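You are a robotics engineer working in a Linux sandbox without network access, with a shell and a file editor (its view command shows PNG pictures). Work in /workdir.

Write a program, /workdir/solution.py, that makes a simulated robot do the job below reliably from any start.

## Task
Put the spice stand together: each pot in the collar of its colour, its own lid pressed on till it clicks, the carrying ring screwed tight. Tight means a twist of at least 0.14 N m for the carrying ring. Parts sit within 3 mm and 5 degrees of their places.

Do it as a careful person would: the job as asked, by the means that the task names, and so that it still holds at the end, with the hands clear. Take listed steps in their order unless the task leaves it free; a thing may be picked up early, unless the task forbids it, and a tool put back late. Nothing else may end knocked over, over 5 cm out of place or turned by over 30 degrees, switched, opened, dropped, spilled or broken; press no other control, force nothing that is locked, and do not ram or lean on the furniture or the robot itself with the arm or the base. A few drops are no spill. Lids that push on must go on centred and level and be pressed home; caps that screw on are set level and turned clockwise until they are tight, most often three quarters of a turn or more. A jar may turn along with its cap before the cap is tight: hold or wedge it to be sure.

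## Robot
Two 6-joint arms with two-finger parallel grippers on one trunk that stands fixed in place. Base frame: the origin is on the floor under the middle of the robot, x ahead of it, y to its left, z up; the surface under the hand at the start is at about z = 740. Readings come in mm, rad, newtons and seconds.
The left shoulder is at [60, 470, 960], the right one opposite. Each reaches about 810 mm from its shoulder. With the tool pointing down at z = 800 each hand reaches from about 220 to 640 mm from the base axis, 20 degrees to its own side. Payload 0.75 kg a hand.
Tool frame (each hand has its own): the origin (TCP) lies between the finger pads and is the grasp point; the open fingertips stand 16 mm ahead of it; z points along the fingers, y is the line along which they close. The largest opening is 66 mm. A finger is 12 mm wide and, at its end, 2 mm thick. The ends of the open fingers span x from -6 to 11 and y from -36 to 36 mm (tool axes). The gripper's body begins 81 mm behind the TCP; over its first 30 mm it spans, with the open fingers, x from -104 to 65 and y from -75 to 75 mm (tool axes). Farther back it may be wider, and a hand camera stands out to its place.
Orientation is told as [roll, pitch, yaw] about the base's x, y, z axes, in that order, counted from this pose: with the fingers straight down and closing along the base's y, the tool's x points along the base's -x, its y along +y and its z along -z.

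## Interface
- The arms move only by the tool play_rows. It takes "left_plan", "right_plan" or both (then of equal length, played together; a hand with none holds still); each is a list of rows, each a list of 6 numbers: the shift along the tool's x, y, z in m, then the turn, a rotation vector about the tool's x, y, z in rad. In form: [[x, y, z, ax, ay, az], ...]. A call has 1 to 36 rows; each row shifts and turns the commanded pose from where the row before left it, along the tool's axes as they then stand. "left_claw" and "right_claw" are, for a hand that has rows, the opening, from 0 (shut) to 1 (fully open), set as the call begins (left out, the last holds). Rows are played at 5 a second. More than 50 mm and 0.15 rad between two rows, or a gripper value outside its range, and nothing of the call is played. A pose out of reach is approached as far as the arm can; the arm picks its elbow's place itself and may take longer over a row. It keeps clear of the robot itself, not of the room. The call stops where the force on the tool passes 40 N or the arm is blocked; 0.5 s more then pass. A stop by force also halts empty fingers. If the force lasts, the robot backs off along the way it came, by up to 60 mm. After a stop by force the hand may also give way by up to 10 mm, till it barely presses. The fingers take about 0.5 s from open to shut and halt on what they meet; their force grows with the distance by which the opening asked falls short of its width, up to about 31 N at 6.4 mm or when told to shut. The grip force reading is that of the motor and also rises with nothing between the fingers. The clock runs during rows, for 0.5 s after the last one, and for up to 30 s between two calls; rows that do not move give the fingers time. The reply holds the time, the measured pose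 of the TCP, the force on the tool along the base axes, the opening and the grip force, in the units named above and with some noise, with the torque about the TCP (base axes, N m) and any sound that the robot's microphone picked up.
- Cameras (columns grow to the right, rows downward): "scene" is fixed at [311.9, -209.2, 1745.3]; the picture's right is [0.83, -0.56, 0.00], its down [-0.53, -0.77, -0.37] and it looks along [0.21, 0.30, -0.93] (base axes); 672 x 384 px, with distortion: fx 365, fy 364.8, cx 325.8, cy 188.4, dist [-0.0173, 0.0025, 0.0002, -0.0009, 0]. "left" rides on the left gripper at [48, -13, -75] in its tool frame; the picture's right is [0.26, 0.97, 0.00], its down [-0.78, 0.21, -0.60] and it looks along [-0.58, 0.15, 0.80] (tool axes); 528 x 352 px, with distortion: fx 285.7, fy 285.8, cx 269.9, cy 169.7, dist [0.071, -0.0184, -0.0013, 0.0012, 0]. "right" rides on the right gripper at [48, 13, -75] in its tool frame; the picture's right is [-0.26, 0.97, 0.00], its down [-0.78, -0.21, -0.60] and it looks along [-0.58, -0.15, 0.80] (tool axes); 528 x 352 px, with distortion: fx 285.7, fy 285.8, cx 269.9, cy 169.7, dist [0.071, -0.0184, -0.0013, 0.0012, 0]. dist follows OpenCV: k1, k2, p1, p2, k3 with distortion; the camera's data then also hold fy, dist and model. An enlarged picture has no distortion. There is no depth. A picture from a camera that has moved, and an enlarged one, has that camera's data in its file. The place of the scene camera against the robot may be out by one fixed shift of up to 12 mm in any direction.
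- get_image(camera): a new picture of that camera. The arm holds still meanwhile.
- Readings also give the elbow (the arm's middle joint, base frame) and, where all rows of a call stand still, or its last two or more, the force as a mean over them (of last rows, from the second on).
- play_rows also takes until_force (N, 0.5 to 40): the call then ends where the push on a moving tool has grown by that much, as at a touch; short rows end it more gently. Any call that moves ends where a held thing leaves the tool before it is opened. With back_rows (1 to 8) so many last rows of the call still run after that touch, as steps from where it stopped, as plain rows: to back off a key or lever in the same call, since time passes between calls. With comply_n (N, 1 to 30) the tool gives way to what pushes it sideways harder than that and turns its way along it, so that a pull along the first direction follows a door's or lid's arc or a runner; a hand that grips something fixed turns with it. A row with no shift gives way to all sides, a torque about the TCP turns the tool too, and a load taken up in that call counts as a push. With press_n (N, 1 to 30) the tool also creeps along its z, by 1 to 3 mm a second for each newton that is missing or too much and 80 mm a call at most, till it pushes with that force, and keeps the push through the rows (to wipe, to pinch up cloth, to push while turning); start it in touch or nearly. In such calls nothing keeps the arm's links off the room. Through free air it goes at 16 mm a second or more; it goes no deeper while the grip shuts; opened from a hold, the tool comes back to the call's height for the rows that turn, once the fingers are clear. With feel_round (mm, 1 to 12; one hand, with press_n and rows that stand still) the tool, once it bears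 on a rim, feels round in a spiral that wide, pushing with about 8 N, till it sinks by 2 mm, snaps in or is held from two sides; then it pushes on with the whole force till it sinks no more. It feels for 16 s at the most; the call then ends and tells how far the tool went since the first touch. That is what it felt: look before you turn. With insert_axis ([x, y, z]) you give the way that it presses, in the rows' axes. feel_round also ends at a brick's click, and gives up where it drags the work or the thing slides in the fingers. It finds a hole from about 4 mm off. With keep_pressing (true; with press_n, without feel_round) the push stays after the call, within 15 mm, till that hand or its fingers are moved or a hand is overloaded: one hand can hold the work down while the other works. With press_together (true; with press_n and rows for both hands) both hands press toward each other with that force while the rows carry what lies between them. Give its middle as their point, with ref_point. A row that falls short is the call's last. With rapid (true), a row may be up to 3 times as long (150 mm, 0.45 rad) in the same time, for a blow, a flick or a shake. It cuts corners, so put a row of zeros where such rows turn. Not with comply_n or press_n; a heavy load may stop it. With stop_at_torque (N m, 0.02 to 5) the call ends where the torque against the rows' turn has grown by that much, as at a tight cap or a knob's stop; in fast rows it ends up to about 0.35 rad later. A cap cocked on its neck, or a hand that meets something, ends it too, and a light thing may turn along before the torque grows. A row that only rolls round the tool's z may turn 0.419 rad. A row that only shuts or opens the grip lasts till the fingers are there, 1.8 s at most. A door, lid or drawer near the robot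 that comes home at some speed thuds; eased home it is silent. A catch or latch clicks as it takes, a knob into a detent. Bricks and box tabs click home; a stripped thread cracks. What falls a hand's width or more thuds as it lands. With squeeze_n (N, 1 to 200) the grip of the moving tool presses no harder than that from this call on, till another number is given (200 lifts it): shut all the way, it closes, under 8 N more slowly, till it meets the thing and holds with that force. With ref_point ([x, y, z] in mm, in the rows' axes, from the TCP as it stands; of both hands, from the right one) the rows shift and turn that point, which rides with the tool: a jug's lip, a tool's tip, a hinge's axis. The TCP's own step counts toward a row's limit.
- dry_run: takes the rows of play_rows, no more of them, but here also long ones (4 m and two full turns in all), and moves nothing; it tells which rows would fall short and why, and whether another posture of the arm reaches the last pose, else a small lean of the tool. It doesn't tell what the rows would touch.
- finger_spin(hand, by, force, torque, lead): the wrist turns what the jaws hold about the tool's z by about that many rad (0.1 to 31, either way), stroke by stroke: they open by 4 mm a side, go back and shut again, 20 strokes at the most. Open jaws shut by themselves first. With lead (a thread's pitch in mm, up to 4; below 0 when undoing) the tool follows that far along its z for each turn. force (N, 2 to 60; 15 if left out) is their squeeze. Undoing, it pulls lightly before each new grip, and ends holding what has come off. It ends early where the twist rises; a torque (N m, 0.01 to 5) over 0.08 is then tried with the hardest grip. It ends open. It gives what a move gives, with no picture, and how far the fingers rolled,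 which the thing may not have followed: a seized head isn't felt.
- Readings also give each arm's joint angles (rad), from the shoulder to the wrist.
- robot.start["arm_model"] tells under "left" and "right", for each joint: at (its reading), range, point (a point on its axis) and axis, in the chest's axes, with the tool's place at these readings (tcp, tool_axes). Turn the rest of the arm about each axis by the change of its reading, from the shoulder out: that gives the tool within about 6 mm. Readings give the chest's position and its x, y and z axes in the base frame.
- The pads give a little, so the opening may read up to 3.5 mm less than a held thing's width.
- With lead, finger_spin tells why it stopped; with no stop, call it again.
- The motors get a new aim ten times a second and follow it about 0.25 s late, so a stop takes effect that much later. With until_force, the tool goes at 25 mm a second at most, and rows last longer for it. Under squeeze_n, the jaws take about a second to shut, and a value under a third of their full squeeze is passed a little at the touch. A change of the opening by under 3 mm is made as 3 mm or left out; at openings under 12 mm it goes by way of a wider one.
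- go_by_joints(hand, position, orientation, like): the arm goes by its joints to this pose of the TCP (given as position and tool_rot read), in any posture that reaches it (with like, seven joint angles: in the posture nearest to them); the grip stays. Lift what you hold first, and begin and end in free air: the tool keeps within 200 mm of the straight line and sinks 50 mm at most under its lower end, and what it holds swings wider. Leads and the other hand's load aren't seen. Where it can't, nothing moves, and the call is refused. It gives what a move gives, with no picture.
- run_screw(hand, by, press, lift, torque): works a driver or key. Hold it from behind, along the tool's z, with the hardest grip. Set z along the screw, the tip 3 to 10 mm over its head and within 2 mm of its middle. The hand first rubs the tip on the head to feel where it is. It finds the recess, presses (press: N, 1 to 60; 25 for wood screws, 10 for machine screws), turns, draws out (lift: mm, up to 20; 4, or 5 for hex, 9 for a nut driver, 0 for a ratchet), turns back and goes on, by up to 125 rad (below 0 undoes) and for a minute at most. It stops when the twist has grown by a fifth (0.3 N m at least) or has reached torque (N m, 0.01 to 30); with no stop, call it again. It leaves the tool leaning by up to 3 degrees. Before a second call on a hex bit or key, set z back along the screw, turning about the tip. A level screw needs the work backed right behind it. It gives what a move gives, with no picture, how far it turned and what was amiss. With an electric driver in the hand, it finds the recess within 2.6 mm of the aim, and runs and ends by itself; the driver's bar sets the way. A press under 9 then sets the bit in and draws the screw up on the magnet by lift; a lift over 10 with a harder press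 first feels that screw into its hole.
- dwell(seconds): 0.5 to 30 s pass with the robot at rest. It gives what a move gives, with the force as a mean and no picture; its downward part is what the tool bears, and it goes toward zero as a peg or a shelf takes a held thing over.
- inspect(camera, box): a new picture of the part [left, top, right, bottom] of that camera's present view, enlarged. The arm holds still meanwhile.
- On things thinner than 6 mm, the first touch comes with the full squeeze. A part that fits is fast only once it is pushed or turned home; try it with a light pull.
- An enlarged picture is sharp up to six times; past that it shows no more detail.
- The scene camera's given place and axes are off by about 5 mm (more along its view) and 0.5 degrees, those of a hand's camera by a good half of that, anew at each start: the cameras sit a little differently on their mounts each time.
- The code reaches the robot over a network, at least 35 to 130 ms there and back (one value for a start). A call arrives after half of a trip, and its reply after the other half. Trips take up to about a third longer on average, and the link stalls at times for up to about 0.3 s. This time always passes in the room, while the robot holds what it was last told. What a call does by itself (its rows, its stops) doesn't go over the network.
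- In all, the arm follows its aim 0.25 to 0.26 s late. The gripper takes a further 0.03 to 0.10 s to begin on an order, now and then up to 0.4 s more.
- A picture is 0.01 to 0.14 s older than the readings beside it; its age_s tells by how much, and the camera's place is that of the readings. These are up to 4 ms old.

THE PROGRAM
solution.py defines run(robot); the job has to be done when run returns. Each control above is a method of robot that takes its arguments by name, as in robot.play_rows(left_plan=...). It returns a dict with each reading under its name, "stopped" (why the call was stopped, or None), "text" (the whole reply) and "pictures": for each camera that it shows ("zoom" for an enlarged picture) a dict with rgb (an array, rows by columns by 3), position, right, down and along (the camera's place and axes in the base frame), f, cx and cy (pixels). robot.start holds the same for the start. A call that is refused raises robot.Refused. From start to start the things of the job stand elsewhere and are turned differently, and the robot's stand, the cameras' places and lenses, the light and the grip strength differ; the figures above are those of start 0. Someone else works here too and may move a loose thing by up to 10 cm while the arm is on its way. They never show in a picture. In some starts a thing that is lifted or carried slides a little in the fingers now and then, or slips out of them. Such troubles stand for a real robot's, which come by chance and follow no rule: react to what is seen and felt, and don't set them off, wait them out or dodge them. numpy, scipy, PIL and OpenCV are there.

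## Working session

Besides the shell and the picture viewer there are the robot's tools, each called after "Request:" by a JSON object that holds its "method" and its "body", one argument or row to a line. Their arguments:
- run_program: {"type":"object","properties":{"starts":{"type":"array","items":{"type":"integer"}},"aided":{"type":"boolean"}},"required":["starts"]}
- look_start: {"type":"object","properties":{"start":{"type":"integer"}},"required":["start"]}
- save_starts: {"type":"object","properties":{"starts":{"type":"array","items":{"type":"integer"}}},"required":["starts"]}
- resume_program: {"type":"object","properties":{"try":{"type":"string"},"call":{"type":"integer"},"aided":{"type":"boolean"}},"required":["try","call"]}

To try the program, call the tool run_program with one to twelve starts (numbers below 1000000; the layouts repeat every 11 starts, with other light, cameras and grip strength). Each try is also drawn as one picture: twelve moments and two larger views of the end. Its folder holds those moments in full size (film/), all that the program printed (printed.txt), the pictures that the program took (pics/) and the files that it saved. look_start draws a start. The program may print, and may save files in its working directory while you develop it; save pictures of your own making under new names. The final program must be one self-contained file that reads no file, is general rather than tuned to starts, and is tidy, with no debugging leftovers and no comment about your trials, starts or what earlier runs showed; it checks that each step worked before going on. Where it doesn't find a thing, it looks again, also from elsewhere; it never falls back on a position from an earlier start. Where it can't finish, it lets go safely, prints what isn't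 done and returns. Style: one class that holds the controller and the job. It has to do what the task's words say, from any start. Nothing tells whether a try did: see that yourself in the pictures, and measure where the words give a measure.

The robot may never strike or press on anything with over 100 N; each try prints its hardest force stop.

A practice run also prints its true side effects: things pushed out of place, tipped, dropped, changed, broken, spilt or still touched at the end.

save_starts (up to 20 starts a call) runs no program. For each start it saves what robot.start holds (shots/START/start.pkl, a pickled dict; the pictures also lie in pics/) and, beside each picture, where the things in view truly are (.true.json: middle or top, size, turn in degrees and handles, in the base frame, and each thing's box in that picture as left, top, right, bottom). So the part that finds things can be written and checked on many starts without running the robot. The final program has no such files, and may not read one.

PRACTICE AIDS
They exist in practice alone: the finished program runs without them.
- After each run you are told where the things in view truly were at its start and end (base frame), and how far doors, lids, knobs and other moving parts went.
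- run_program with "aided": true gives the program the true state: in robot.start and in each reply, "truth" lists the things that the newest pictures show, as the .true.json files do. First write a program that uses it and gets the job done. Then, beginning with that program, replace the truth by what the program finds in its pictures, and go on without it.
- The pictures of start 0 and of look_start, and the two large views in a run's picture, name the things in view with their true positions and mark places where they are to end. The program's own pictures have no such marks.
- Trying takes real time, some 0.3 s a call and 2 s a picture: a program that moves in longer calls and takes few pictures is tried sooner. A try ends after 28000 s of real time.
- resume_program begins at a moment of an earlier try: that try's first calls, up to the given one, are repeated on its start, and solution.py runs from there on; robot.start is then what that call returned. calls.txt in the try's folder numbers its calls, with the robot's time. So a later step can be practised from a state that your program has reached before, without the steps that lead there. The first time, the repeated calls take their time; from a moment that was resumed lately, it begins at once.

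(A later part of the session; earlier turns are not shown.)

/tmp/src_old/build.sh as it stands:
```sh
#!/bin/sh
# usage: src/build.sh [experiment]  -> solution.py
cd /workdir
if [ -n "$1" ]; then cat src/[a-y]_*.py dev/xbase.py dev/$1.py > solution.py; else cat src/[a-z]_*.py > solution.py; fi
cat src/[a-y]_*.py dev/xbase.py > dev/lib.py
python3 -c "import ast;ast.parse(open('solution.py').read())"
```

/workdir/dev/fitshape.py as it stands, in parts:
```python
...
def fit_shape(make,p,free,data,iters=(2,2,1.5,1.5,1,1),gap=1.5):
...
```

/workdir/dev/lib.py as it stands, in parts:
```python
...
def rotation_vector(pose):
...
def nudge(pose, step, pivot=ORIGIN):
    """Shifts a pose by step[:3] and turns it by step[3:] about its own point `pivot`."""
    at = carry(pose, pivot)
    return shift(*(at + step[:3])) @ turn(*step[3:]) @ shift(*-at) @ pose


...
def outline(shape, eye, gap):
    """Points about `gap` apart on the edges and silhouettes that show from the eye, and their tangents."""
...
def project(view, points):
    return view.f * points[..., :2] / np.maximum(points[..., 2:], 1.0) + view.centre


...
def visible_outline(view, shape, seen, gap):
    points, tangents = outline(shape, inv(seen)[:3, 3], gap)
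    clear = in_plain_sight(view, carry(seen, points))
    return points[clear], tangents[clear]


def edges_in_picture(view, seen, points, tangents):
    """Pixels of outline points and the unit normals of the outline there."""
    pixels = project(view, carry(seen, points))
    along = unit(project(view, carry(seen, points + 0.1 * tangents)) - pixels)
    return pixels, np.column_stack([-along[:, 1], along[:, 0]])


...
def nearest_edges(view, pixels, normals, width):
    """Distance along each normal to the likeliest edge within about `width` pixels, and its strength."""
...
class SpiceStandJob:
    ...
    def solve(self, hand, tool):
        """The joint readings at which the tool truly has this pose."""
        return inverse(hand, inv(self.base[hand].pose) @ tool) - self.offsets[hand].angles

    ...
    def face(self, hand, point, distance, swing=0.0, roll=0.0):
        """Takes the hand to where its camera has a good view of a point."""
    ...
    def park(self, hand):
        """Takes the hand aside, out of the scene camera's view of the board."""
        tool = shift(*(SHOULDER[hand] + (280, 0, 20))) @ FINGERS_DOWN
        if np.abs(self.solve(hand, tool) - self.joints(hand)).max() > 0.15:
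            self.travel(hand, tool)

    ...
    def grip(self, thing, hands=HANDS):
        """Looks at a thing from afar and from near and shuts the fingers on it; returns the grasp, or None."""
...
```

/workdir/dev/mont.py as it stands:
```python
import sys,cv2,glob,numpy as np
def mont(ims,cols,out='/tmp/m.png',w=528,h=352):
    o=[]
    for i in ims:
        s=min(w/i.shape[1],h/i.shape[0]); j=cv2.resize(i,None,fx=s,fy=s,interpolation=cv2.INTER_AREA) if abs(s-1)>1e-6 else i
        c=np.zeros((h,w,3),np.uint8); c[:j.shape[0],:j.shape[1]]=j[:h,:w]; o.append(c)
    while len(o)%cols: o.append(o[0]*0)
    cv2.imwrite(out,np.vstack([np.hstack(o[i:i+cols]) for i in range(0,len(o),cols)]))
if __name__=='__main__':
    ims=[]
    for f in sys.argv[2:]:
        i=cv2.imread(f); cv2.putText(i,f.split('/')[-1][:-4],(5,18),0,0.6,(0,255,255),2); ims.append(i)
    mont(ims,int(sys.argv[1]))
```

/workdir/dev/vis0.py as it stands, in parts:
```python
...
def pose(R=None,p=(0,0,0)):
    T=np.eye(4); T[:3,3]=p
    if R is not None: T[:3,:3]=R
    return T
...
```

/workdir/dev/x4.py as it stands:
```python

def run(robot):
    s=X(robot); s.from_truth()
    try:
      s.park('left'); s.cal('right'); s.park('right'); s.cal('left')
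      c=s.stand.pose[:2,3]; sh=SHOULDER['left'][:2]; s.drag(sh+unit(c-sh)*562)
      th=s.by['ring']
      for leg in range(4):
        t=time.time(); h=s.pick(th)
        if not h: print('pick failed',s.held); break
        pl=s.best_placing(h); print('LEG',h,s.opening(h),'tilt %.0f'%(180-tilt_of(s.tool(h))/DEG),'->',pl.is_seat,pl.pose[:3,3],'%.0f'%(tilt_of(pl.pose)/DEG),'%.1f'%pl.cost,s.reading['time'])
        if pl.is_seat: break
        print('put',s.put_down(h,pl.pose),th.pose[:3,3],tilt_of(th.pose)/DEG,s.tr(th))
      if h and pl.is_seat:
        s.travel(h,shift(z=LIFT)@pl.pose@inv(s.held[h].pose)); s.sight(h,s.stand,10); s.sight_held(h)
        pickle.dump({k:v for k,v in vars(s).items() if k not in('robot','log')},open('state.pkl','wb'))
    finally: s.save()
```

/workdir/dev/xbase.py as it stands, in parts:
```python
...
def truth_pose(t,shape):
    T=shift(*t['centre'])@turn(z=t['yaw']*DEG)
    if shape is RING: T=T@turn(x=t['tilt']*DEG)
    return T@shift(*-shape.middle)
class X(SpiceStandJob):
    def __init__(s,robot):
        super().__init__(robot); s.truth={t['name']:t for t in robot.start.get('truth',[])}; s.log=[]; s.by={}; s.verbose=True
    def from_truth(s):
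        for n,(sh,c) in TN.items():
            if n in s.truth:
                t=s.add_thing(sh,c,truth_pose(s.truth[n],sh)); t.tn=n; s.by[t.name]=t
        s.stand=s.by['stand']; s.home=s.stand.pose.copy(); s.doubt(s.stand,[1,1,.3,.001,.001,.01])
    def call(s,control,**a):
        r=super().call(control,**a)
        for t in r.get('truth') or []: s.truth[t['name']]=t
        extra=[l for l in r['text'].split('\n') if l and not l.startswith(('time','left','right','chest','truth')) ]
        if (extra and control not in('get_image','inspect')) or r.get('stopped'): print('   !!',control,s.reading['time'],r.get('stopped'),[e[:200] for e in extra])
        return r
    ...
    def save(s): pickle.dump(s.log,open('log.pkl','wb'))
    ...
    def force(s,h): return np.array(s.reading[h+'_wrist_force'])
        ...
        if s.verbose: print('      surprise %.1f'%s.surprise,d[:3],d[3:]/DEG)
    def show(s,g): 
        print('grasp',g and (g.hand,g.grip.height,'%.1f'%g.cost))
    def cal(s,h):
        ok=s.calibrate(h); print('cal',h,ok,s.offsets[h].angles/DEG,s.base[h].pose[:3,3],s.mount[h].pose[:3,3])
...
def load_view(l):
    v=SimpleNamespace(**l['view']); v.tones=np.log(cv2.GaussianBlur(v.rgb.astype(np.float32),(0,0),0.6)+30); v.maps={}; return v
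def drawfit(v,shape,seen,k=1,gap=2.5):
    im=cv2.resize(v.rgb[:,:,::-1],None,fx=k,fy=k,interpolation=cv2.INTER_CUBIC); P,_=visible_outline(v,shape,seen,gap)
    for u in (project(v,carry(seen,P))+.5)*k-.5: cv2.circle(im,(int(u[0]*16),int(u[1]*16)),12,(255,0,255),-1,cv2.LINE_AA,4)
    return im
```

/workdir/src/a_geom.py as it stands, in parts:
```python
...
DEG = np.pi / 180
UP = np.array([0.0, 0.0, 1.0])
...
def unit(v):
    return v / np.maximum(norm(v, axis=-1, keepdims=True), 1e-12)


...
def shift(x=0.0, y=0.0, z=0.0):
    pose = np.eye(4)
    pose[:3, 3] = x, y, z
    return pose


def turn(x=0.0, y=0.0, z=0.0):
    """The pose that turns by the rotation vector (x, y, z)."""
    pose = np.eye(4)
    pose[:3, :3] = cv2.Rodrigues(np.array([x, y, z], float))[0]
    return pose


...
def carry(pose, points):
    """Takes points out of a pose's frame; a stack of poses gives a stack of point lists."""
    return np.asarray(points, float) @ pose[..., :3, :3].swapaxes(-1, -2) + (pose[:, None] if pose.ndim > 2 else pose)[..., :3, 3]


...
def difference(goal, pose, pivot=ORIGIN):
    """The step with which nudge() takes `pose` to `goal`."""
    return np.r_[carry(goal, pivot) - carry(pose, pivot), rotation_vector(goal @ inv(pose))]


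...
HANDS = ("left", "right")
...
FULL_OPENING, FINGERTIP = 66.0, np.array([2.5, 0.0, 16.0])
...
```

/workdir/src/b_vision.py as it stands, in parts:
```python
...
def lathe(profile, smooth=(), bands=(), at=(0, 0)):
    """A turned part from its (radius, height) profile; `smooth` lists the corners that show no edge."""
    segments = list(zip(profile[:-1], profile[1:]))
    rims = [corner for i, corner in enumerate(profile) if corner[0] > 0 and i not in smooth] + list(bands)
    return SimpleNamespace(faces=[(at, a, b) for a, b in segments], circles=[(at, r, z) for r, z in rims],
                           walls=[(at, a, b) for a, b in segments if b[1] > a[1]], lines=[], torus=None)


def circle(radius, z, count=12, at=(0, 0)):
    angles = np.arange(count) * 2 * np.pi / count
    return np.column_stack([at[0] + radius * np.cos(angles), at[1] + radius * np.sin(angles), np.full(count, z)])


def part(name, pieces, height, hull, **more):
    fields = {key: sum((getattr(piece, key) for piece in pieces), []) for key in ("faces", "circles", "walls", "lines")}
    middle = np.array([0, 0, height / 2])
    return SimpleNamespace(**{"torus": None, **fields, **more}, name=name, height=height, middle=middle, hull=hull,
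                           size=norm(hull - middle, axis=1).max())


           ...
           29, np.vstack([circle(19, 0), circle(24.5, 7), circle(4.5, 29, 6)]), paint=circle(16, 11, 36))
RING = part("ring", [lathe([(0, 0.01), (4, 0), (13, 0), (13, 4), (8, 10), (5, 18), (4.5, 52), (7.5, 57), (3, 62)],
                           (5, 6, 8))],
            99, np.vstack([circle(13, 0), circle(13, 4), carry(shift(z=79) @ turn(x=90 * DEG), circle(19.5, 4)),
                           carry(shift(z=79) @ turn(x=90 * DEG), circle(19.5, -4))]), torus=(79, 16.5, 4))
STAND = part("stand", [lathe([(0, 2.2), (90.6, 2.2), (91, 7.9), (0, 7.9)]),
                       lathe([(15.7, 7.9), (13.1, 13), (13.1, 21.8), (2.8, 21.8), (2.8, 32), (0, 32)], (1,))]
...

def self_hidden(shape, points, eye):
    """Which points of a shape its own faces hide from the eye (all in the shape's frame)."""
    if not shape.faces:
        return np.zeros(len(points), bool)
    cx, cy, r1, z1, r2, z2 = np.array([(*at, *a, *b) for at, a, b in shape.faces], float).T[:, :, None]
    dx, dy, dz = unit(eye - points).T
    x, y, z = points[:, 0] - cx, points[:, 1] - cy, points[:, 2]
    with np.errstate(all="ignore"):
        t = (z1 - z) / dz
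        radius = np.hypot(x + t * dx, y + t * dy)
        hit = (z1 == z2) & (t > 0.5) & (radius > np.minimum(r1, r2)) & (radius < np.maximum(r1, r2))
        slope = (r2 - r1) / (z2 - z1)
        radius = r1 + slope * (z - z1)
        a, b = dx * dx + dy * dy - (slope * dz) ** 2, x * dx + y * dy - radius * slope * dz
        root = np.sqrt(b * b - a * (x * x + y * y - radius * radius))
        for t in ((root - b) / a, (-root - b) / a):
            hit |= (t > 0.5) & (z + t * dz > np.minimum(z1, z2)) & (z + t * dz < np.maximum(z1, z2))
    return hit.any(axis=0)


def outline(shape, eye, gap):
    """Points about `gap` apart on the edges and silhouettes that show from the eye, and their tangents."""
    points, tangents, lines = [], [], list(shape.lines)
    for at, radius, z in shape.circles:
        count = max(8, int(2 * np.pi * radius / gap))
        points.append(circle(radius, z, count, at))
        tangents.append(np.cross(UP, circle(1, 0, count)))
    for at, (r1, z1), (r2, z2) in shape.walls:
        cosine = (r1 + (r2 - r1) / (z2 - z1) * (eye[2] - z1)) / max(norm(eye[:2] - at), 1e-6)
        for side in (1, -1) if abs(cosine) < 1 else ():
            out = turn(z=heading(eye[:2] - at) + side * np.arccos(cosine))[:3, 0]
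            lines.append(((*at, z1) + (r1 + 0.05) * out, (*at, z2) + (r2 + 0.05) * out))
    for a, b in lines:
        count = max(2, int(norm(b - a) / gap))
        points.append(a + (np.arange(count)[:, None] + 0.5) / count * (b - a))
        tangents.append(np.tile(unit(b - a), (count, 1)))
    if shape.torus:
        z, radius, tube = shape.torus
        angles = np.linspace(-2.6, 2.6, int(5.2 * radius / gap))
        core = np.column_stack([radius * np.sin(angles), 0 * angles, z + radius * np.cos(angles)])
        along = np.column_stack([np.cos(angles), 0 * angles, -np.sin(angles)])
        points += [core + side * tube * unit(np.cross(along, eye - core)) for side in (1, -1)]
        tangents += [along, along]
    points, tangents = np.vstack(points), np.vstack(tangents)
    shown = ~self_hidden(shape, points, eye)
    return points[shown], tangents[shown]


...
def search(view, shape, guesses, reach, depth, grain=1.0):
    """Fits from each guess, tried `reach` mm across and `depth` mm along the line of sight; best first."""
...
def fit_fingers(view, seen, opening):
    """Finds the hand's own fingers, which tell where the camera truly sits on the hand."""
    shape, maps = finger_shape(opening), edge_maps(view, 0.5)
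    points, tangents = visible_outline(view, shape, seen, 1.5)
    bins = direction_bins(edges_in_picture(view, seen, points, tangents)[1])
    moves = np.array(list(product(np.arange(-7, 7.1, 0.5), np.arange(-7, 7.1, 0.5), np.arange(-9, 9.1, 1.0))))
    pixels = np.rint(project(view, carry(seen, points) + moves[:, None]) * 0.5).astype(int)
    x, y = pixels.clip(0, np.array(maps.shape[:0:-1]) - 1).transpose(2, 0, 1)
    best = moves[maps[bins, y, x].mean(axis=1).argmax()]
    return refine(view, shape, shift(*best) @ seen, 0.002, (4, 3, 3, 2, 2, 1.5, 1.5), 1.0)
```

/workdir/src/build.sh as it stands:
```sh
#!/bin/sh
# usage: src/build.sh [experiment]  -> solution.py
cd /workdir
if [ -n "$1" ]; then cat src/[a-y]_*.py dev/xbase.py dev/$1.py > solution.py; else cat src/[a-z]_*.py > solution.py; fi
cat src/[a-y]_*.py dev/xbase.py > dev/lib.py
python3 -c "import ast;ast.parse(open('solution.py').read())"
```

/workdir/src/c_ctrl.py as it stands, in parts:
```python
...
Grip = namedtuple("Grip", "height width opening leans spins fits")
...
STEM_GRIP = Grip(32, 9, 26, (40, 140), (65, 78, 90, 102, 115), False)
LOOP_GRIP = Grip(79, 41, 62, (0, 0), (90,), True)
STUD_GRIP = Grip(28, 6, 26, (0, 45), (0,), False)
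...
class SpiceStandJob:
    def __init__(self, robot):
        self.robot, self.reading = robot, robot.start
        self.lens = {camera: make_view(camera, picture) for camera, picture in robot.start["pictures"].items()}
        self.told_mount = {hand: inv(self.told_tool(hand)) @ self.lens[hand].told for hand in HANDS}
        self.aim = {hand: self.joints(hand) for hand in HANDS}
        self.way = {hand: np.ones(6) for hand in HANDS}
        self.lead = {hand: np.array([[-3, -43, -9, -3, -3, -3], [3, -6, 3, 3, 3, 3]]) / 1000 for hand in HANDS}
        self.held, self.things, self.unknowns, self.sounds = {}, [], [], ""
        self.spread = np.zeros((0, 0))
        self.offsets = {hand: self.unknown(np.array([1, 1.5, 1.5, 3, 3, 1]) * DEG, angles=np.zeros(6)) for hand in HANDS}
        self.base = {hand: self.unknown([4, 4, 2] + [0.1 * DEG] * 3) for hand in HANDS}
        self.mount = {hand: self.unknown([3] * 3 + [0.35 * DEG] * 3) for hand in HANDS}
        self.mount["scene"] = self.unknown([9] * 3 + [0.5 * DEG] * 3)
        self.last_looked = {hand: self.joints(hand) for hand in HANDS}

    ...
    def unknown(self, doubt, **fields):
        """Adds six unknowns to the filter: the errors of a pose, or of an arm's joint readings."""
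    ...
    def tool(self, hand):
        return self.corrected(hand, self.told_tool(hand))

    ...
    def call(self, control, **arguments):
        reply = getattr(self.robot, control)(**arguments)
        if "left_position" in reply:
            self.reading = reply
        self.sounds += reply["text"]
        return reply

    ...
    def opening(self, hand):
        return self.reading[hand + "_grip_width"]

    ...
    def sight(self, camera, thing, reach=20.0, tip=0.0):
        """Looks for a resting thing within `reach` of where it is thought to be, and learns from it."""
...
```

View /tmp/m.png

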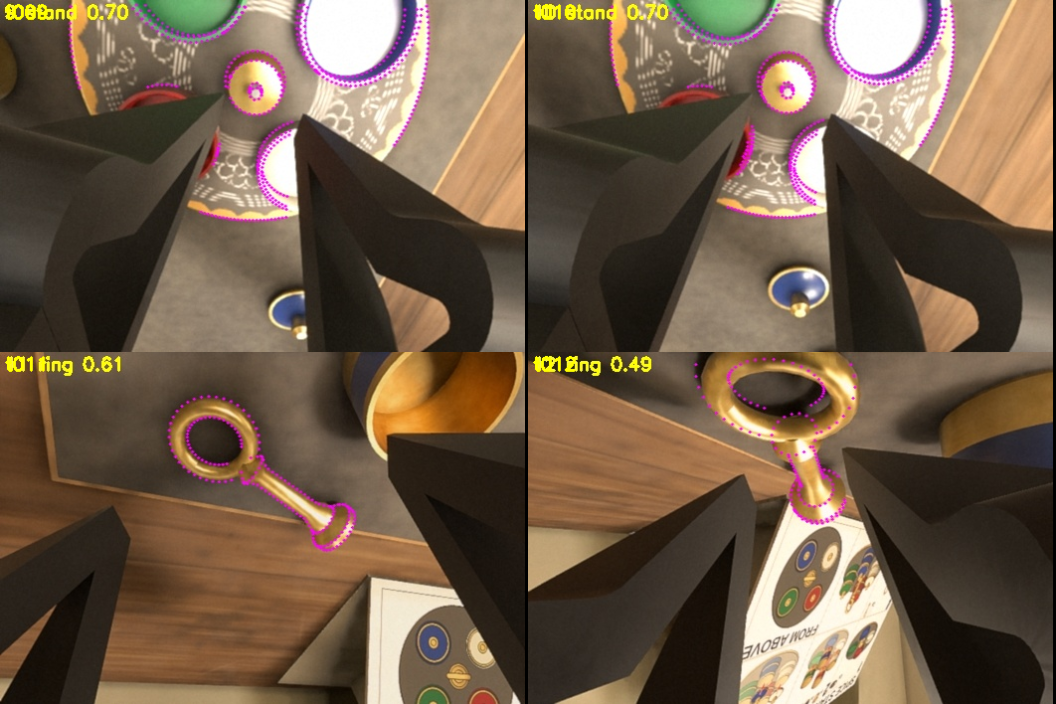

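```bash
cd /workdir && cat dev/fitshape.py; python3 - <<'E'
import sys,pickle; sys.path.insert(0,'dev')
from lib import *
L=pickle.load(open('runs/019_start10/log.pkl','rb'))
a=L[11]['view']['rgb'][30:210,150:370,::-1]; b=L[12]['view']['rgb'][0:180,150:370,::-1]
cv2.imwrite('/tmp/m.png',np.hstack([cv2.resize(x,None,fx=3,fy=3,interpolation=cv2.INTER_CUBIC) for x in (a,b)]))
print(L[11]['truth']['carrying ring'])
E
tail -12 runs/019_start10/calls.txt | cut -c1-250
```

```text
import sys,glob; sys.path.insert(0,'/workdir/dev')
from lib import *
from mont import mont
np.set_printoptions(precision=2)
def fit_shape(make,p,free,data,iters=(2,2,1.5,1.5,1,1),gap=1.5):
    p=np.array(p,float); p0=p.copy()
    for sg in iters:
        sh=make(p); A=np.eye(len(free))*0.5; b=0.5*(p0-p)[free]; sc=[]
        for d in data:
            v=d[0]; f=refine(v,sh,d[1],widths=(sg,sg,1),gap=gap); d[1]=M=f.seen; sc.append(f.score)
            if f.score<.4: continue
            P,T=visible_outline(v,sh,M,gap); u,n=edges_in_picture(v,M,P,T); dist,w=nearest_edges(v,u,n,sg); w=w/(1+(dist/(.6*sg))**2)
            Q=carry(M,P); g=np.column_stack([n,-(n*Q[:,:2]).sum(1)/Q[:,2]])*v.f/Q[:,2:]; Jp=np.hstack([g,np.cross(Q-carry(M,sh.middle),g)])
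            import lib; keep=lib.self_hidden; lib.self_hidden=lambda s,p,e: np.zeros(len(p),bool)
            eye=inv(M)[:3,3]; P0,_=outline(sh,eye,gap); idx=np.array([np.argmin(((P0-x)**2).sum(1)) for x in P]); Js=[]
            for i in free:
                for e in (1e-4,-1e-4):
                    q=p.copy(); q[i]+=e; P1,_=outline(make(q),eye,gap)
                    if len(P1)==len(P0): break
                Js.append((((P1-P0)[idx]@M[:3,:3].T)*g).sum(1)/e if len(P1)==len(P0) else 0*dist)
            lib.self_hidden=keep; Js=np.array(Js).T
            H=Jp.T@(Jp*w[:,None])+np.eye(6)*1e-3; Pr=lambda X: X-Jp@np.linalg.solve(H,Jp.T@(X*w[:,None]))
            Jr=Pr(Js); A+=Jr.T@(Jr*w[:,None]); b+=Jr.T@(w*dist)
        p[free]+=np.linalg.solve(A,b)
    print('score',np.mean(sc).round(3),len(sc)); print(p.round(2).tolist()); print('sd',(np.diag(inv(A))**.5))
    return p
def old(pattern,key):
    out=[]
    D=pickle.load(open('/tmp/an10.pkl','rb'))
    for f,LL in D.items():
        L=[l for l in pickle.load(open(f,'rb')) if l['tag']!='f']
        for l,m in zip(L,LL):
            if key in l['tag']: out.append([make_view(l['cam'],l['pic']),m['M']])
    return out
def logged(pattern,key,lo=.5):
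    return [[load_view(l),l['seen']] for f in sorted(glob.glob(pattern)) for l in pickle.load(open(f,'rb')) if key in l['name'] and l['score']>lo]
{'name': 'carrying ring', 'centre': [654.0, -149.0, 759.0], 'size': [41.0, 26.0, 99.0], 'yaw': -24.0, 'tilt': 95, 'foot_top_z': [739.0, 778.0]}
50 55.9 s go_by_joints
51 56.8 s play_rows
52 56.9 s inspect
53 58.4 s play_rows
54 60.5 s go_by_joints
55 61.5 s play_rows
56 61.6 s inspect
57 63.4 s play_rows
58 64.4 s play_rows
59 66.0 s play_rows
60 67.8 s play_rows
61 70.3 s play_rows
```

View /tmp/m.png

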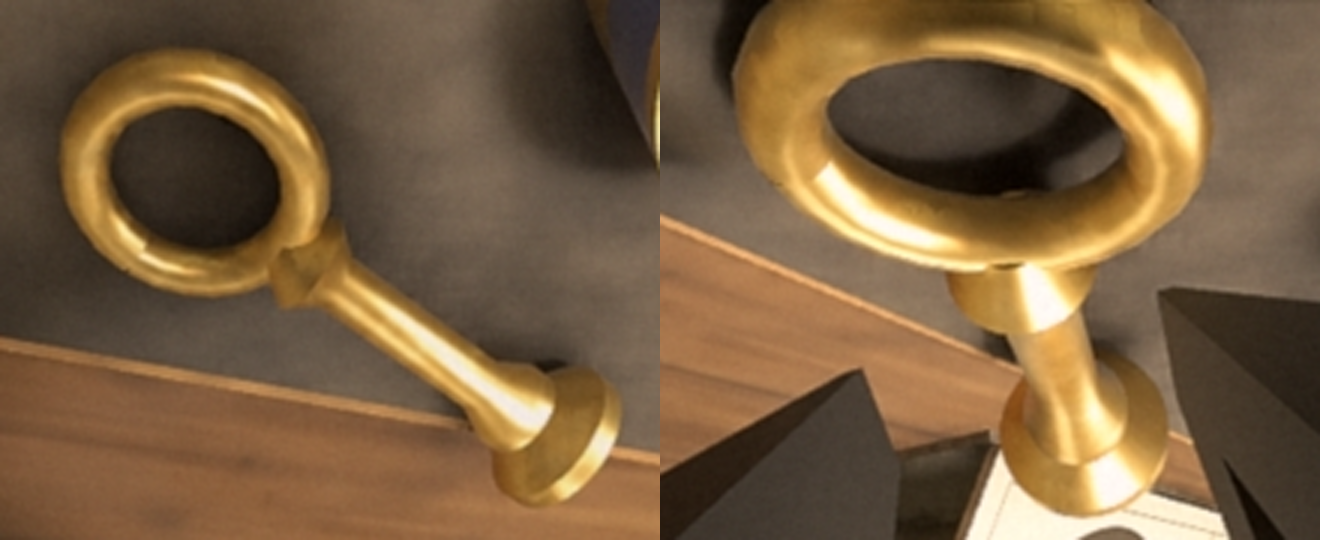

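```bash
cd /workdir && python3 - <<'E'
p='src/b_vision.py'; s=open(p).read()
s=s.replace('''    if shape.torus:
        z, radius, tube = shape.torus
        angles = np.linspace(-2.6, 2.6, int(5.2 * radius / gap))
        core = np.column_stack([radius * np.sin(angles), 0 * angles, z + radius * np.cos(angles)])
        along = np.column_stack([np.cos(angles), 0 * angles, -np.sin(angles)])
        points += [core + side * tube * unit(np.cross(along, eye - core)) for side in (1, -1)]
        tangents += [along, along]
''','''    if shape.torus:
        core, along = loop_core(shape, int(2 * np.pi * shape.torus[1] / gap))
        points += [core + side * shape.torus[2] * unit(np.cross(along, eye - core)) for side in (1, -1)]
        tangents += [along, along]
''')
s=s.replace('''def self_hidden(''','''def loop_core(shape, count):
    """Points along the middle of the ring's loop, and the loop's direction at each."""
    z, radius, _ = shape.torus
    out = carry(turn(x=90 * DEG), circle(1, 0, count))
    return z * UP + radius * out, np.cross(out, (0, 1, 0))


def self_hidden(''')
s=s.replace('''    return hit.any(axis=0)
''','''    if shape.torus:
        beads, rays = loop_core(shape, 36)[0][:, None] - points, unit(eye - points)
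        ahead = (beads * rays).sum(axis=2)
        hit = np.vstack([hit, (ahead > 0) & (norm(beads - ahead[..., None] * rays, axis=2) < 0.9 * shape.torus[2])])
    return hit.any(axis=0)
''')
s=s.replace("product(np.arange(-7, 7.1, 0.5), np.arange(-7, 7.1, 0.5), np.arange(-9, 9.1, 1.0))","product(np.arange(-10, 10.1, 0.5), np.arange(-10, 10.1, 0.5), np.arange(-21, 21.1, 1.5))")
open(p,'w').write(s)
p='src/c_ctrl.py'; s=open(p).read()
s=s.replace("self.unknown([3] * 3 + [0.35 * DEG] * 3) for hand","self.unknown([3, 3, 7] + [0.35 * DEG] * 3) for hand")
s=s.replace("self.unknown([9] * 3 + [0.5 * DEG] * 3)","self.unknown([9, 9, 14] + [0.5 * DEG] * 3)")
open(p,'w').write(s)
E
src/build.sh x4; cat > /tmp/fr.py <<'E'
import sys; sys.path.insert(0,'/workdir/dev')
from fitshape import *
def make(p):
    h1,r2,z2,r3,z3,r4,z4,r5,z5,r6,z6,zt,tube=p
    return part("ring",[lathe([(0,0.01),(4,0),(13,0),(13,h1),(r2,z2),(r3,z3),(r4,z4),(r5,z5),(r6,z6)],(5,8))],99,RING.hull,torus=(zt,20.5-tube,tube))
p=[4,7.5,9,4.8,18,4.4,52,7.5,57,3,62,78.5,4]
L=pickle.load(open('/workdir/runs/019_start10/log.pkl','rb'))
data=[]
for l in L[11:13]:
    v=load_view(l); T=truth_pose(l['truth']['carrying ring'],RING); f=search(v,make(p),[inv(l['cam'])@T],6,4)[0]; print(f.score,difference(l['cam']@f.seen,T,RING.middle)*[1,1,1,57,57,57]); data.append([v,f.seen])
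p=fit_shape(make,p,list(range(13)),data)
for d,l in zip(data,L[11:13]): print(difference(l['cam']@d[1],T,RING.middle)*[1,1,1,57,57,57])
cv2.imwrite('/tmp/m.png',np.hstack([drawfit(d[0],make(p),d[1],3,1.5)[90*(1-i):90*(1-i)+540,450:1110] for i,d in enumerate(data)]))
E
python3 /tmp/fr.py
```

```text
0.5775985127225313 [ 3.29  0.97 -3.9   4.89  5.69  0.53]
0.5785927938251039 [ 2.79  3.09 -1.35  3.4   4.88 -0.11]
score 0.668 2
[4.24, 8.01, 11.03, 4.57, 19.97, 4.62, 53.4, 8.25, 57.81, 4.41, 63.02, 79.79, 3.71]
sd [0.22 0.13 0.31 0.14 1.07 0.15 0.48 0.1  0.47 0.94 1.19 0.51 0.02]
[ 5.97  2.72 -6.76  5.46  5.26  1.37]
[ 3.25  3.84 -1.28  4.35  7.41  0.36]
```

View /tmp/m.png

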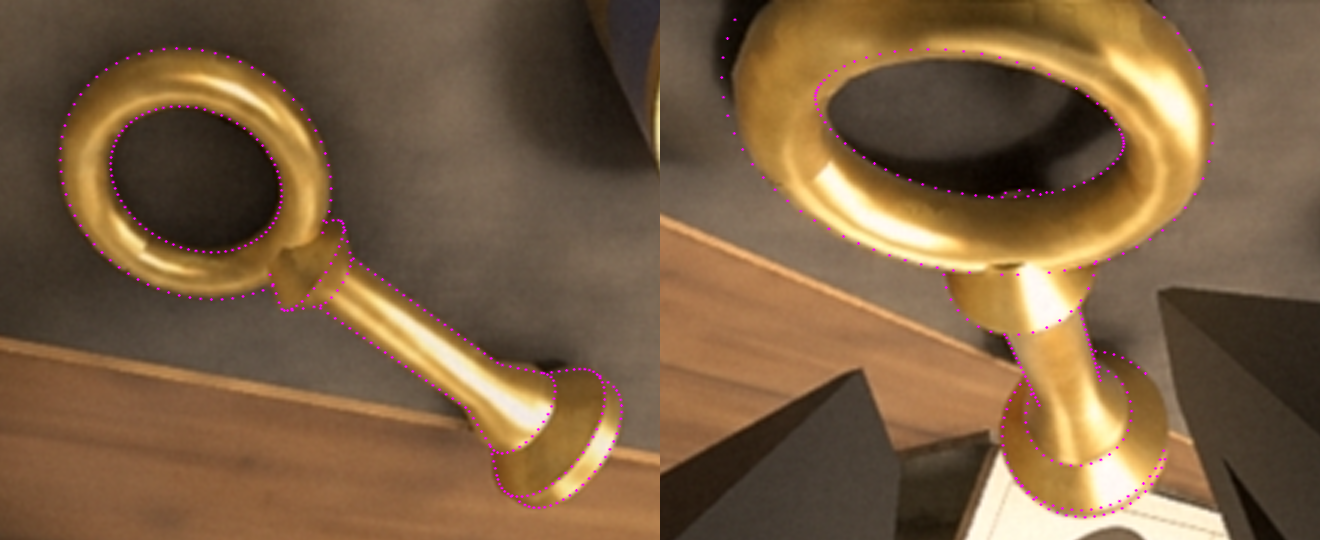

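```bash
cd /workdir && python3 - <<'E'
p='src/b_vision.py'; s=open(p).read()
a=s.index('RING = part('); b=s.index('STAND = part(')
s=s[:a]+'''RING = part("ring", [lathe([(0, 0.01), (4, 0), (13, 0), (13, 4), (8, 11), (4.6, 20), (4.6, 53), (8.2, 57.5), (4.4, 63)],
                           (5, 8))],
            99, np.vstack([circle(13, 0), circle(13, 4), carry(shift(z=79) @ turn(x=90 * DEG), circle(19.5, 4)),
                           carry(shift(z=79) @ turn(x=90 * DEG), circle(19.5, -4))]), torus=(79.5, 16.7, 3.8))
'''+s[b:]
open(p,'w').write(s)
E
cat > dev/x5.py <<'E'

def run(robot):
    s=X(robot); s.from_truth(); h='right'
    try:
      s.park('left'); s.cal(h); s.learn=lambda *a:None
      for n,views in (('blue pot',[(190,0,0),(130,30,0)]),('white lid',[(190,0,0),(130,30,0)]),('ring',[(190,0,0),(140,-50,-30),(140,50,30),(130,0,80),(130,0,-80),(120,0,170)])):
        th=s.by[n]
        for d,sw,ro in views:
          if s.face(h,carry(th.pose,th.pivot),d,sw*DEG,ro*DEG):
            s.sight(h,th,12); l=s.log[-1]; print('      dist %.0f'%norm(carry(l['seen'],th.pivot)),'cam err',carry(l['seen'],th.pivot)-carry(inv(l['cam'])@th.pose,th.pivot))
    finally: s.save()
E
src/build.sh x5
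```

```text
(no output)
```

Request:
{"method": "run_program", "body": {
  "starts": [10,9],
  "aided": true
}}

```text
start 10: the program ran to its end; ended at 37 s after 39 calls; force stops 0; side effects: none; picture: runs/020_start10/film.png
truly, at the start (base frame, mm): round spice stand middle [539.0, 115.0, 766.0], turned -94.0 degrees; red spice pot middle [685.0, 129.0, 769.0], turned -101.0 degrees; green spice pot middle [639.0, 295.0, 769.0], turned 63.0 degrees; blue spice pot middle [594.0, -108.0, 769.0], turned -92.0 degrees; white spice pot middle [540.0, 461.0, 769.0], turned 80.0 degrees; red pot lid middle [422.0, 401.0, 764.0], turned 105.0 degrees; green pot lid middle [486.0, -50.0, 764.0], turned -23.0 degrees; blue pot lid middle [472.0, 294.0, 764.0], turned -25.0 degrees; white pot lid middle [443.0, -219.0, 764.0], turned -134.0 degrees; carrying ring middle [654.0, -149.0, 759.0], turned -24.0 degrees; grey felt board middle [549.0, 139.0, 750.0], turned -92.0 degrees
truly, at the end (base frame, mm): round spice stand middle [539.0, 115.0, 766.0], turned -94.0 degrees; red spice pot middle [685.0, 129.0, 769.0], turned -101.0 degrees; green spice pot middle [639.0, 295.0, 769.0], turned 63.0 degrees; blue spice pot middle [594.0, -108.0, 769.0], turned -92.0 degrees; white spice pot middle [540.0, 461.0, 769.0], turned 80.0 degrees; red pot lid middle [422.0, 401.0, 764.0], turned 105.0 degrees; green pot lid middle [486.0, -50.0, 764.0], turned -23.0 degrees; blue pot lid middle [472.0, 294.0, 764.0], turned -25.0 degrees; white pot lid middle [443.0, -219.0, 764.0], turned -134.0 degrees; carrying ring middle [654.0, -149.0, 759.0], turned -24.0 degrees; grey felt board middle [549.0, 139.0, 750.0], turned -92.0 degrees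; leaflet middle [837.0, 158.0, 873.0], turned -93.0 degrees
   t0 fingers 0.97 [  0.4  -3.3 -11.3] [ 0. -0.  0.]
   t1 stand 0.71 [ 1.7 -2.4 -2.5] [-0.9  0.4 -1.1]
      surprise 1.3 [0.  0.1 0. ] [-0.   0.  -0.3]
   t2 stand 0.72 [-0.4  0.2  0. ] [0.1 0.1 0. ]
      surprise 0.4 [-0. -0.  0.] [-0.  0.  0.]
   t3 stand 0.73 [-0.   0.7 -0.6] [-0.1  0.3  0.2]
      surprise 1.3 [ 0. -0.  0.] [-0.   0.   0.2]
cal right True [ 0.  -0.2  0.3  0.4 -0.9 -0.9] [-1.3 -2.2 -0.1] [-0.6  2.9 11.2]
   t4 blue pot 0.82 [ 1.  -0.6 -0.7] [ 0.4 -0.5 -0.1]
      dist 176 cam err [-0.9  0.1  1. ]
   t5 blue pot 0.82 [ 0.6  0.6 -0.4] [ 0.5 -0.2 -0. ]
      dist 146 cam err [-0.1  0.2  0.9]
   t6 white lid 0.77 [ 1.2 -0.2  0.3] [ 0.1 -0.1 -0.2]
      dist 182 cam err [-0.6  1.   0.6]
   t7 white lid 0.84 [1.3 0.9 0.1] [ 0.2 -0.2 -0. ]
      dist 148 cam err [-0.4  1.1  1. ]
   t8 ring 0.74 [ 5.1  2.2 -6.1] [5.5 5.3 1.2]
      dist 188 cam err [ 0.5 -1.4  8.1]
   t9 ring 0.70 [ 4.  -0.7 -4.4] [4.9 6.1 1.5]
      dist 206 cam err [ 0.1 -1.4  5.8]
   t10 ring 0.66 [ 3.   2.5 -3.7] [4.5 7.4 0.2]
      dist 204 cam err [-0.6 -0.3  5.3]
   t11 ring 0.67 [ 1.1 -1.6 -4.7] [5.2 6.8 1.1]
      dist 183 cam err [-1.2 -1.1  4.8]
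   t12 ring 0.68 [ 2.1  7.4 -7.2] [ 6.3  4.5 -0.3]
      dist 190 cam err [-0.2 -0.3 10.5]

start 9: the program ran to its end; ended at 39 s after 42 calls; force stops 0; side effects: none; picture: runs/020_start9/film.png
truly, at the start (base frame, mm): round spice stand middle [552.0, 100.0, 766.0], turned -6.0 degrees; red spice pot middle [611.0, -48.0, 769.0], turned -88.0 degrees; green spice pot middle [622.0, 274.0, 769.0], turned 101.0 degrees; blue spice pot middle [605.0, -286.0, 765.0], turned 93.0 degrees; white spice pot middle [568.0, 357.0, 769.0], turned -122.0 degrees; red pot lid middle [476.0, 421.0, 764.0], turned -176.0 degrees; green pot lid middle [423.0, -180.0, 764.0], turned 112.0 degrees; blue pot lid middle [443.0, 241.0, 764.0], turned 85.0 degrees; white pot lid middle [414.0, -38.0, 764.0], turned 7.0 degrees; carrying ring middle [522.0, -135.0, 759.0], turned -8.0 degrees; grey felt board middle [551.0, 110.0, 750.0], turned -88.0 degrees
truly, at the end (base frame, mm): round spice stand middle [552.0, 100.0, 766.0], turned -6.0 degrees; red spice pot middle [611.0, -48.0, 769.0], turned -88.0 degrees; green spice pot middle [622.0, 274.0, 769.0], turned 101.0 degrees; blue spice pot middle [605.0, -286.0, 765.0], turned 93.0 degrees; white spice pot middle [568.0, 357.0, 769.0], turned -122.0 degrees; red pot lid middle [476.0, 421.0, 764.0], turned -176.0 degrees; green pot lid middle [423.0, -180.0, 764.0], turned 112.0 degrees; blue pot lid middle [443.0, 241.0, 764.0], turned 85.0 degrees; white pot lid middle [414.0, -38.0, 764.0], turned 7.0 degrees; carrying ring middle [522.0, -135.0, 759.0], turned -8.0 degrees; grey felt board middle [551.0, 110.0, 750.0], turned -88.0 degrees; leaflet middle [837.0, 84.0, 873.0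], turned -88.0 degrees
   t0 fingers 0.97 [ 1.2 -0.3  2.5] [ 0.1 -0.   0.1]
   t1 stand 0.73 [ 2.6  1.1 -2.4] [-1.4 -1.   1.1]
      surprise 1.1 [0.1 0.1 0. ] [-0.   0.   0.1]
   t2 stand 0.72 [-0.7  0.5  0.7] [0.1 0.2 0.2]
      surprise 1.1 [ 0. -0.  0.] [-0.   0.   0.1]
   t3 stand 0.73 [-0.1 -0.  -0.2] [-0.1  0.1  0.1]
      surprise 0.5 [ 0. -0.  0.] [-0.   0.   0.1]
cal right True [-0.5 -0.1 -0.1  1.6  0.1  0.1] [-2.  -1.8 -0.5] [-1.2 -0.2 -2.6]
   t4 blue pot 0.25 [-0.2 -3.9 -1. ] [ 3.   0.8 -0.7]
      dist 190 cam err [-3.9 -0.9  0.2]
   t5 blue pot 0.29 [ 2.3 -1.4 -3.3] [ 3.5  0.2 -0.6]
      dist 162 cam err [-2.6 -1.5  3. ]
   t6 white lid 0.83 [-0.4 -0.3  0.8] [ 0.2 -0.1 -0. ]
      dist 190 cam err [ 0.   0.2 -0.9]
   t7 white lid 0.85 [-0.3 -0.3  0.8] [ 0.1 -0.1 -0. ]
      dist 158 cam err [ 0.2  0.3 -0.9]
   t8 ring 0.71 [ 2.2  2.  -4.8] [3.7 7.6 1. ]
      dist 196 cam err [ 0.9 -1.6  5.3]
   t9 ring 0.69 [ 1.2  0.4 -3.4] [3.5 7.7 1.2]
      dist 175 cam err [ 0.6 -1.6  3.3]
   t10 ring 0.73 [ 2.3  4.1 -6.5] [4.7 6.7 0.8]
      dist 178 cam err [ 0.8 -1.4  7.9]
   t11 ring 0.62 [-0.3  0.4 -2.9] [2.6 8.6 0.4]
      dist 160 cam err [-0.5 -2.1  2. ]
   t12 ring 0.76 [ 0.2  4.8 -6.8] [ 5.2  4.9 -0.6]
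      dist 166 cam err [-0.1 -1.   8.2]
   t13 ring 0.63 [-1.3  1.5 -3.6] [ 2.   2.9 -0.5]
      dist 186 cam err [-1.9 -1.4  3.4]
```

```bash
cd /workdir && cat > dev/bundle.py <<'E'
import sys; sys.path.insert(0,'/workdir/dev')
from fitshape import *
import lib
def bundle(make,p,groups,iters=(4,3,3,2,2,1.5,1.5,1.5,1,1),gap=1.5,prior=0.3):
    """groups: list of dict(T=pose, views=[(view,cam)])"""
    p=np.array(p,float); p0=p.copy(); n=len(p); V=sum(len(g['views']) for g in groups); N=n+6*len(groups)+3*V; off=np.zeros((V,3))
    for sg in iters:
        sh=make(p); A=np.zeros((N,N)); b=np.zeros(N); A[range(n),range(n)]=prior; b[:n]=prior*(p0-p); k=0; sc=[]
        for gi,g in enumerate(groups):
            A[n+6*gi:n+6*gi+6,n+6*gi:n+6*gi+6]+=np.eye(6)*1e-3
            for v,cam in g['views']:
                M=shift(*off[k])@inv(cam)@g['T']; P,T=visible_outline(v,sh,M,gap); u,nn=edges_in_picture(v,M,P,T); dist,w=nearest_edges(v,u,nn,sg); sc.append(np.mean(w*np.exp(-dist**2/2))); w=w/(1+(dist/(.6*sg))**2)/4
                Q=carry(M,P); G=np.column_stack([nn,-(nn*Q[:,:2]).sum(1)/Q[:,2]])*v.f/Q[:,2:]; Gw=G@cam[:3,:3].T
                J=np.zeros((len(P),N)); J[:,n+6*gi:n+6*gi+6]=np.hstack([Gw,np.cross(carry(g['T'],P)-carry(g['T'],sh.middle),Gw)]); o=n+6*len(groups)+3*k; J[:,o:o+3]=G
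                keep=lib.self_hidden; lib.self_hidden=lambda s,p,e: np.zeros(len(p),bool)
                eye=inv(M)[:3,3]; P0,_=outline(sh,eye,gap); idx=np.array([np.argmin(((P0-x)**2).sum(1)) for x in P])
                for i in range(n):
                    for e in (1e-4,-1e-4):
                        q=p.copy(); q[i]+=e; P1,_=outline(make(q),eye,gap)
                        if len(P1)==len(P0): J[:,i]=(((P1-P0)[idx]@M[:3,:3].T)*G).sum(1)/e; break
                lib.self_hidden=keep
                A+=J.T@(J*w[:,None]); b+=J.T@(w*dist); A[o:o+3,o:o+3]+=np.eye(3)*4; b[o:o+3]-=4*off[k]; k+=1
        x=np.linalg.solve(A,b); p+=x[:n]; off+=x[n+6*len(groups):].reshape(-1,3)
        for gi,g in enumerate(groups): g['T']=nudge(g['T'],x[n+6*gi:n+6*gi+6],sh.middle)
    print('scores',np.array(sc)); print(p.round(2).tolist()); print('sd',np.diag(inv(A))[:n]**.5); print(off.round(1).tolist())
    return p,off
if __name__=='__main__':
    def make(p):
        r1,h1,r2,z2,r3,z3,r4,z4,r5,z5,r6,z6,zt,R,tube=p
        return part("ring",[lathe([(0,0.01),(4,0),(r1,0),(r1,h1),(r2,z2),(r3,z3),(r4,z4),(r5,z5),(r6,z6)],(5,8))],99,RING.hull,torus=(zt,R,tube))
    p=np.array([13,4,8,11,4.6,20,4.6,53,8.2,57.5,4.4,63,79.5,16.7,3.8])*.97
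    groups=[]
    for f in ('020_start10','020_start9'):
        L=[l for l in pickle.load(open('/workdir/runs/%s/log.pkl'%f,'rb')) if l['name']=='ring']; T0=truth_pose(L[0]['truth']['carrying ring'],RING)
        T=L[0]['cam']@L[0]['seen']; T=shift(*(carry(T0,RING.middle)-carry(T,RING.middle)))@T@shift(z=1.5)
        groups.append(dict(T=T,T0=T0,views=[(load_view(l),l['cam']) for l in L]))
    p,off=bundle(make,p,groups)
    ims=[];k=0
    for g in groups:
        M=inv(g['T0'])@g['T']; print(M[:3,3],rotation_vector(M)/DEG)
        for v,cam in g['views']:
            S=shift(*off[k])@inv(cam)@g['T']; k+=1; c=(project(v,carry(S,RING.middle))*1.7).astype(int); im=np.pad(drawfit(v,make(p),S,1.7,2),((200,200),(200,200),(0,0))); ims.append(im[c[1]+30:c[1]+370,c[0]+30:c[0]+370])
    cv2.imwrite('/tmp/m.png',np.vstack([np.hstack(ims[:3]),np.hstack(ims[5:8])]))
E
python3 dev/bundle.py
```

```text
scores [0.81 0.82 0.71 0.8  0.68 0.8  0.84 0.8  0.78 0.82 0.35]
[12.76, 4.08, 7.62, 10.09, 4.43, 21.27, 4.44, 51.83, 7.88, 56.66, 4.62, 61.35, 77.51, 15.71, 3.5]
sd [0.07 0.09 0.1  0.12 0.08 0.57 0.08 0.22 0.1  0.17 1.07 1.51 0.2  0.05 0.02]
[[-0.0, 0.3, 0.3], [-0.3, -0.1, -0.1], [-0.9, 0.7, 0.2], [-1.7, -0.0, 0.5], [-0.2, 1.5, 0.5], [-0.3, -0.1, -0.2], [-0.2, -0.3, -0.3], [-0.6, 0.3, -0.0], [-0.5, -0.5, -0.6], [-0.8, -0.1, -0.1], [-0.4, -0.4, 0.2]]
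[0.65 0.61 0.97] [ 0.37 -0.91 -6.33]
[-0.01  0.62  0.37] [ 0.57 -0.94 -5.84]
```

View /tmp/m.png

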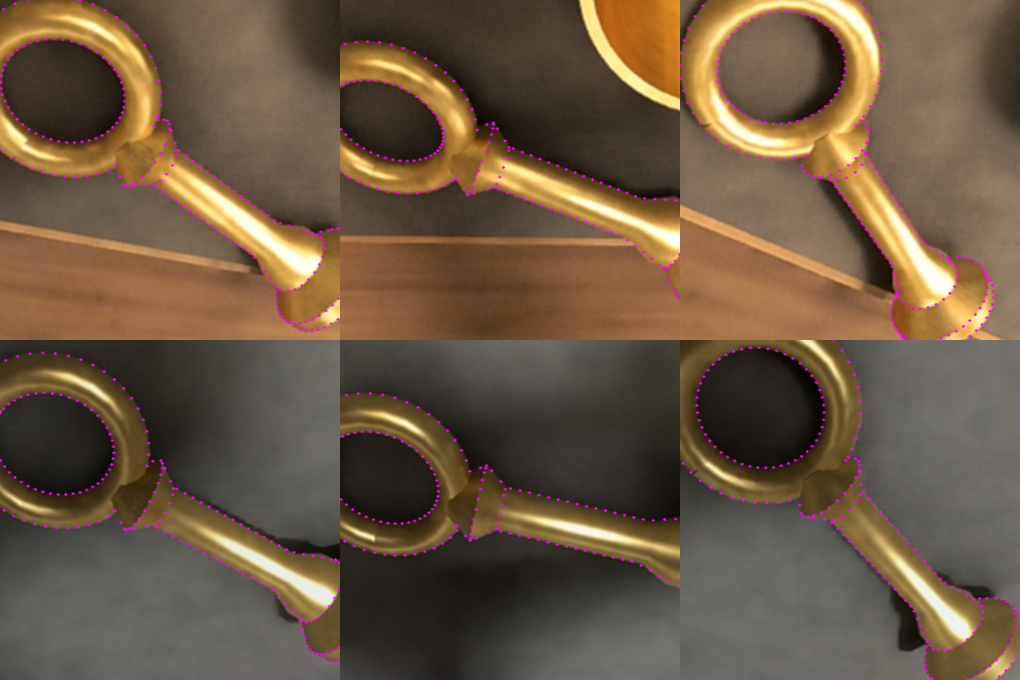

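```bash
cd /workdir && python3 - <<'E'
p='src/b_vision.py'; s=open(p).read()
a=s.index('RING = part('); b=s.index('STAND = part(')
s=s[:a]+'''RING = part("ring", [lathe([(0, 0.01), (4, 0), (12.9, 0), (12.9, 4.1), (7.7, 10.2), (4.5, 21.5), (4.5, 52.4), (8, 57.3),
                            (4.7, 62)], (5, 8))],
            98, np.vstack([circle(13, 0), circle(13, 4)] + [carry(shift(z=78.4) @ turn(x=90 * DEG), circle(19.5, side))
                                                            for side in (4, -4)]), torus=(78.4, 15.9, 3.55))
'''+s[b:]
open(p,'w').write(s)
p='src/c_ctrl.py'; s=open(p).read()
s=s.replace("LOOP_GRIP = Grip(79, 41,","LOOP_GRIP = Grip(77, 40,")
open(p,'w').write(s)
p='dev/x4.py'; s=open(p).read()
s=s.replace("print('pick failed',s.held)","print('pick failed',list(s.held))")
open(p,'w').write(s)
p='dev/xbase.py'; s=open(p).read()
s=s.replace("    def show(s,g): ","""    def grip(s,th,hands=HANDS):
        g=super().grip(th,hands)
        if g: d=difference(s.tool(g.hand),th.pose@g.local,FINGERTIP); print('gripped',th.name,g.hand,'w',s.opening(g.hand),s.reading[g.hand+'_gripper_force'],'miss',d[:3],d[3:]/DEG,'F',s.force(g.hand),'call',s.n)
        return g
    def show(s,g): """)
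s=s.replace("s.verbose=True","s.verbose=True; s.n=0").replace("        r=super().call(control,**a)\n","        r=super().call(control,**a); s.n+=1\n")
s=s.replace("r.get('stopped'),[e[:200] for e in extra])","[e[:160] for e in extra])")
open(p,'w').write(s)
E
src/build.sh x4
```

```text
(no output)
```

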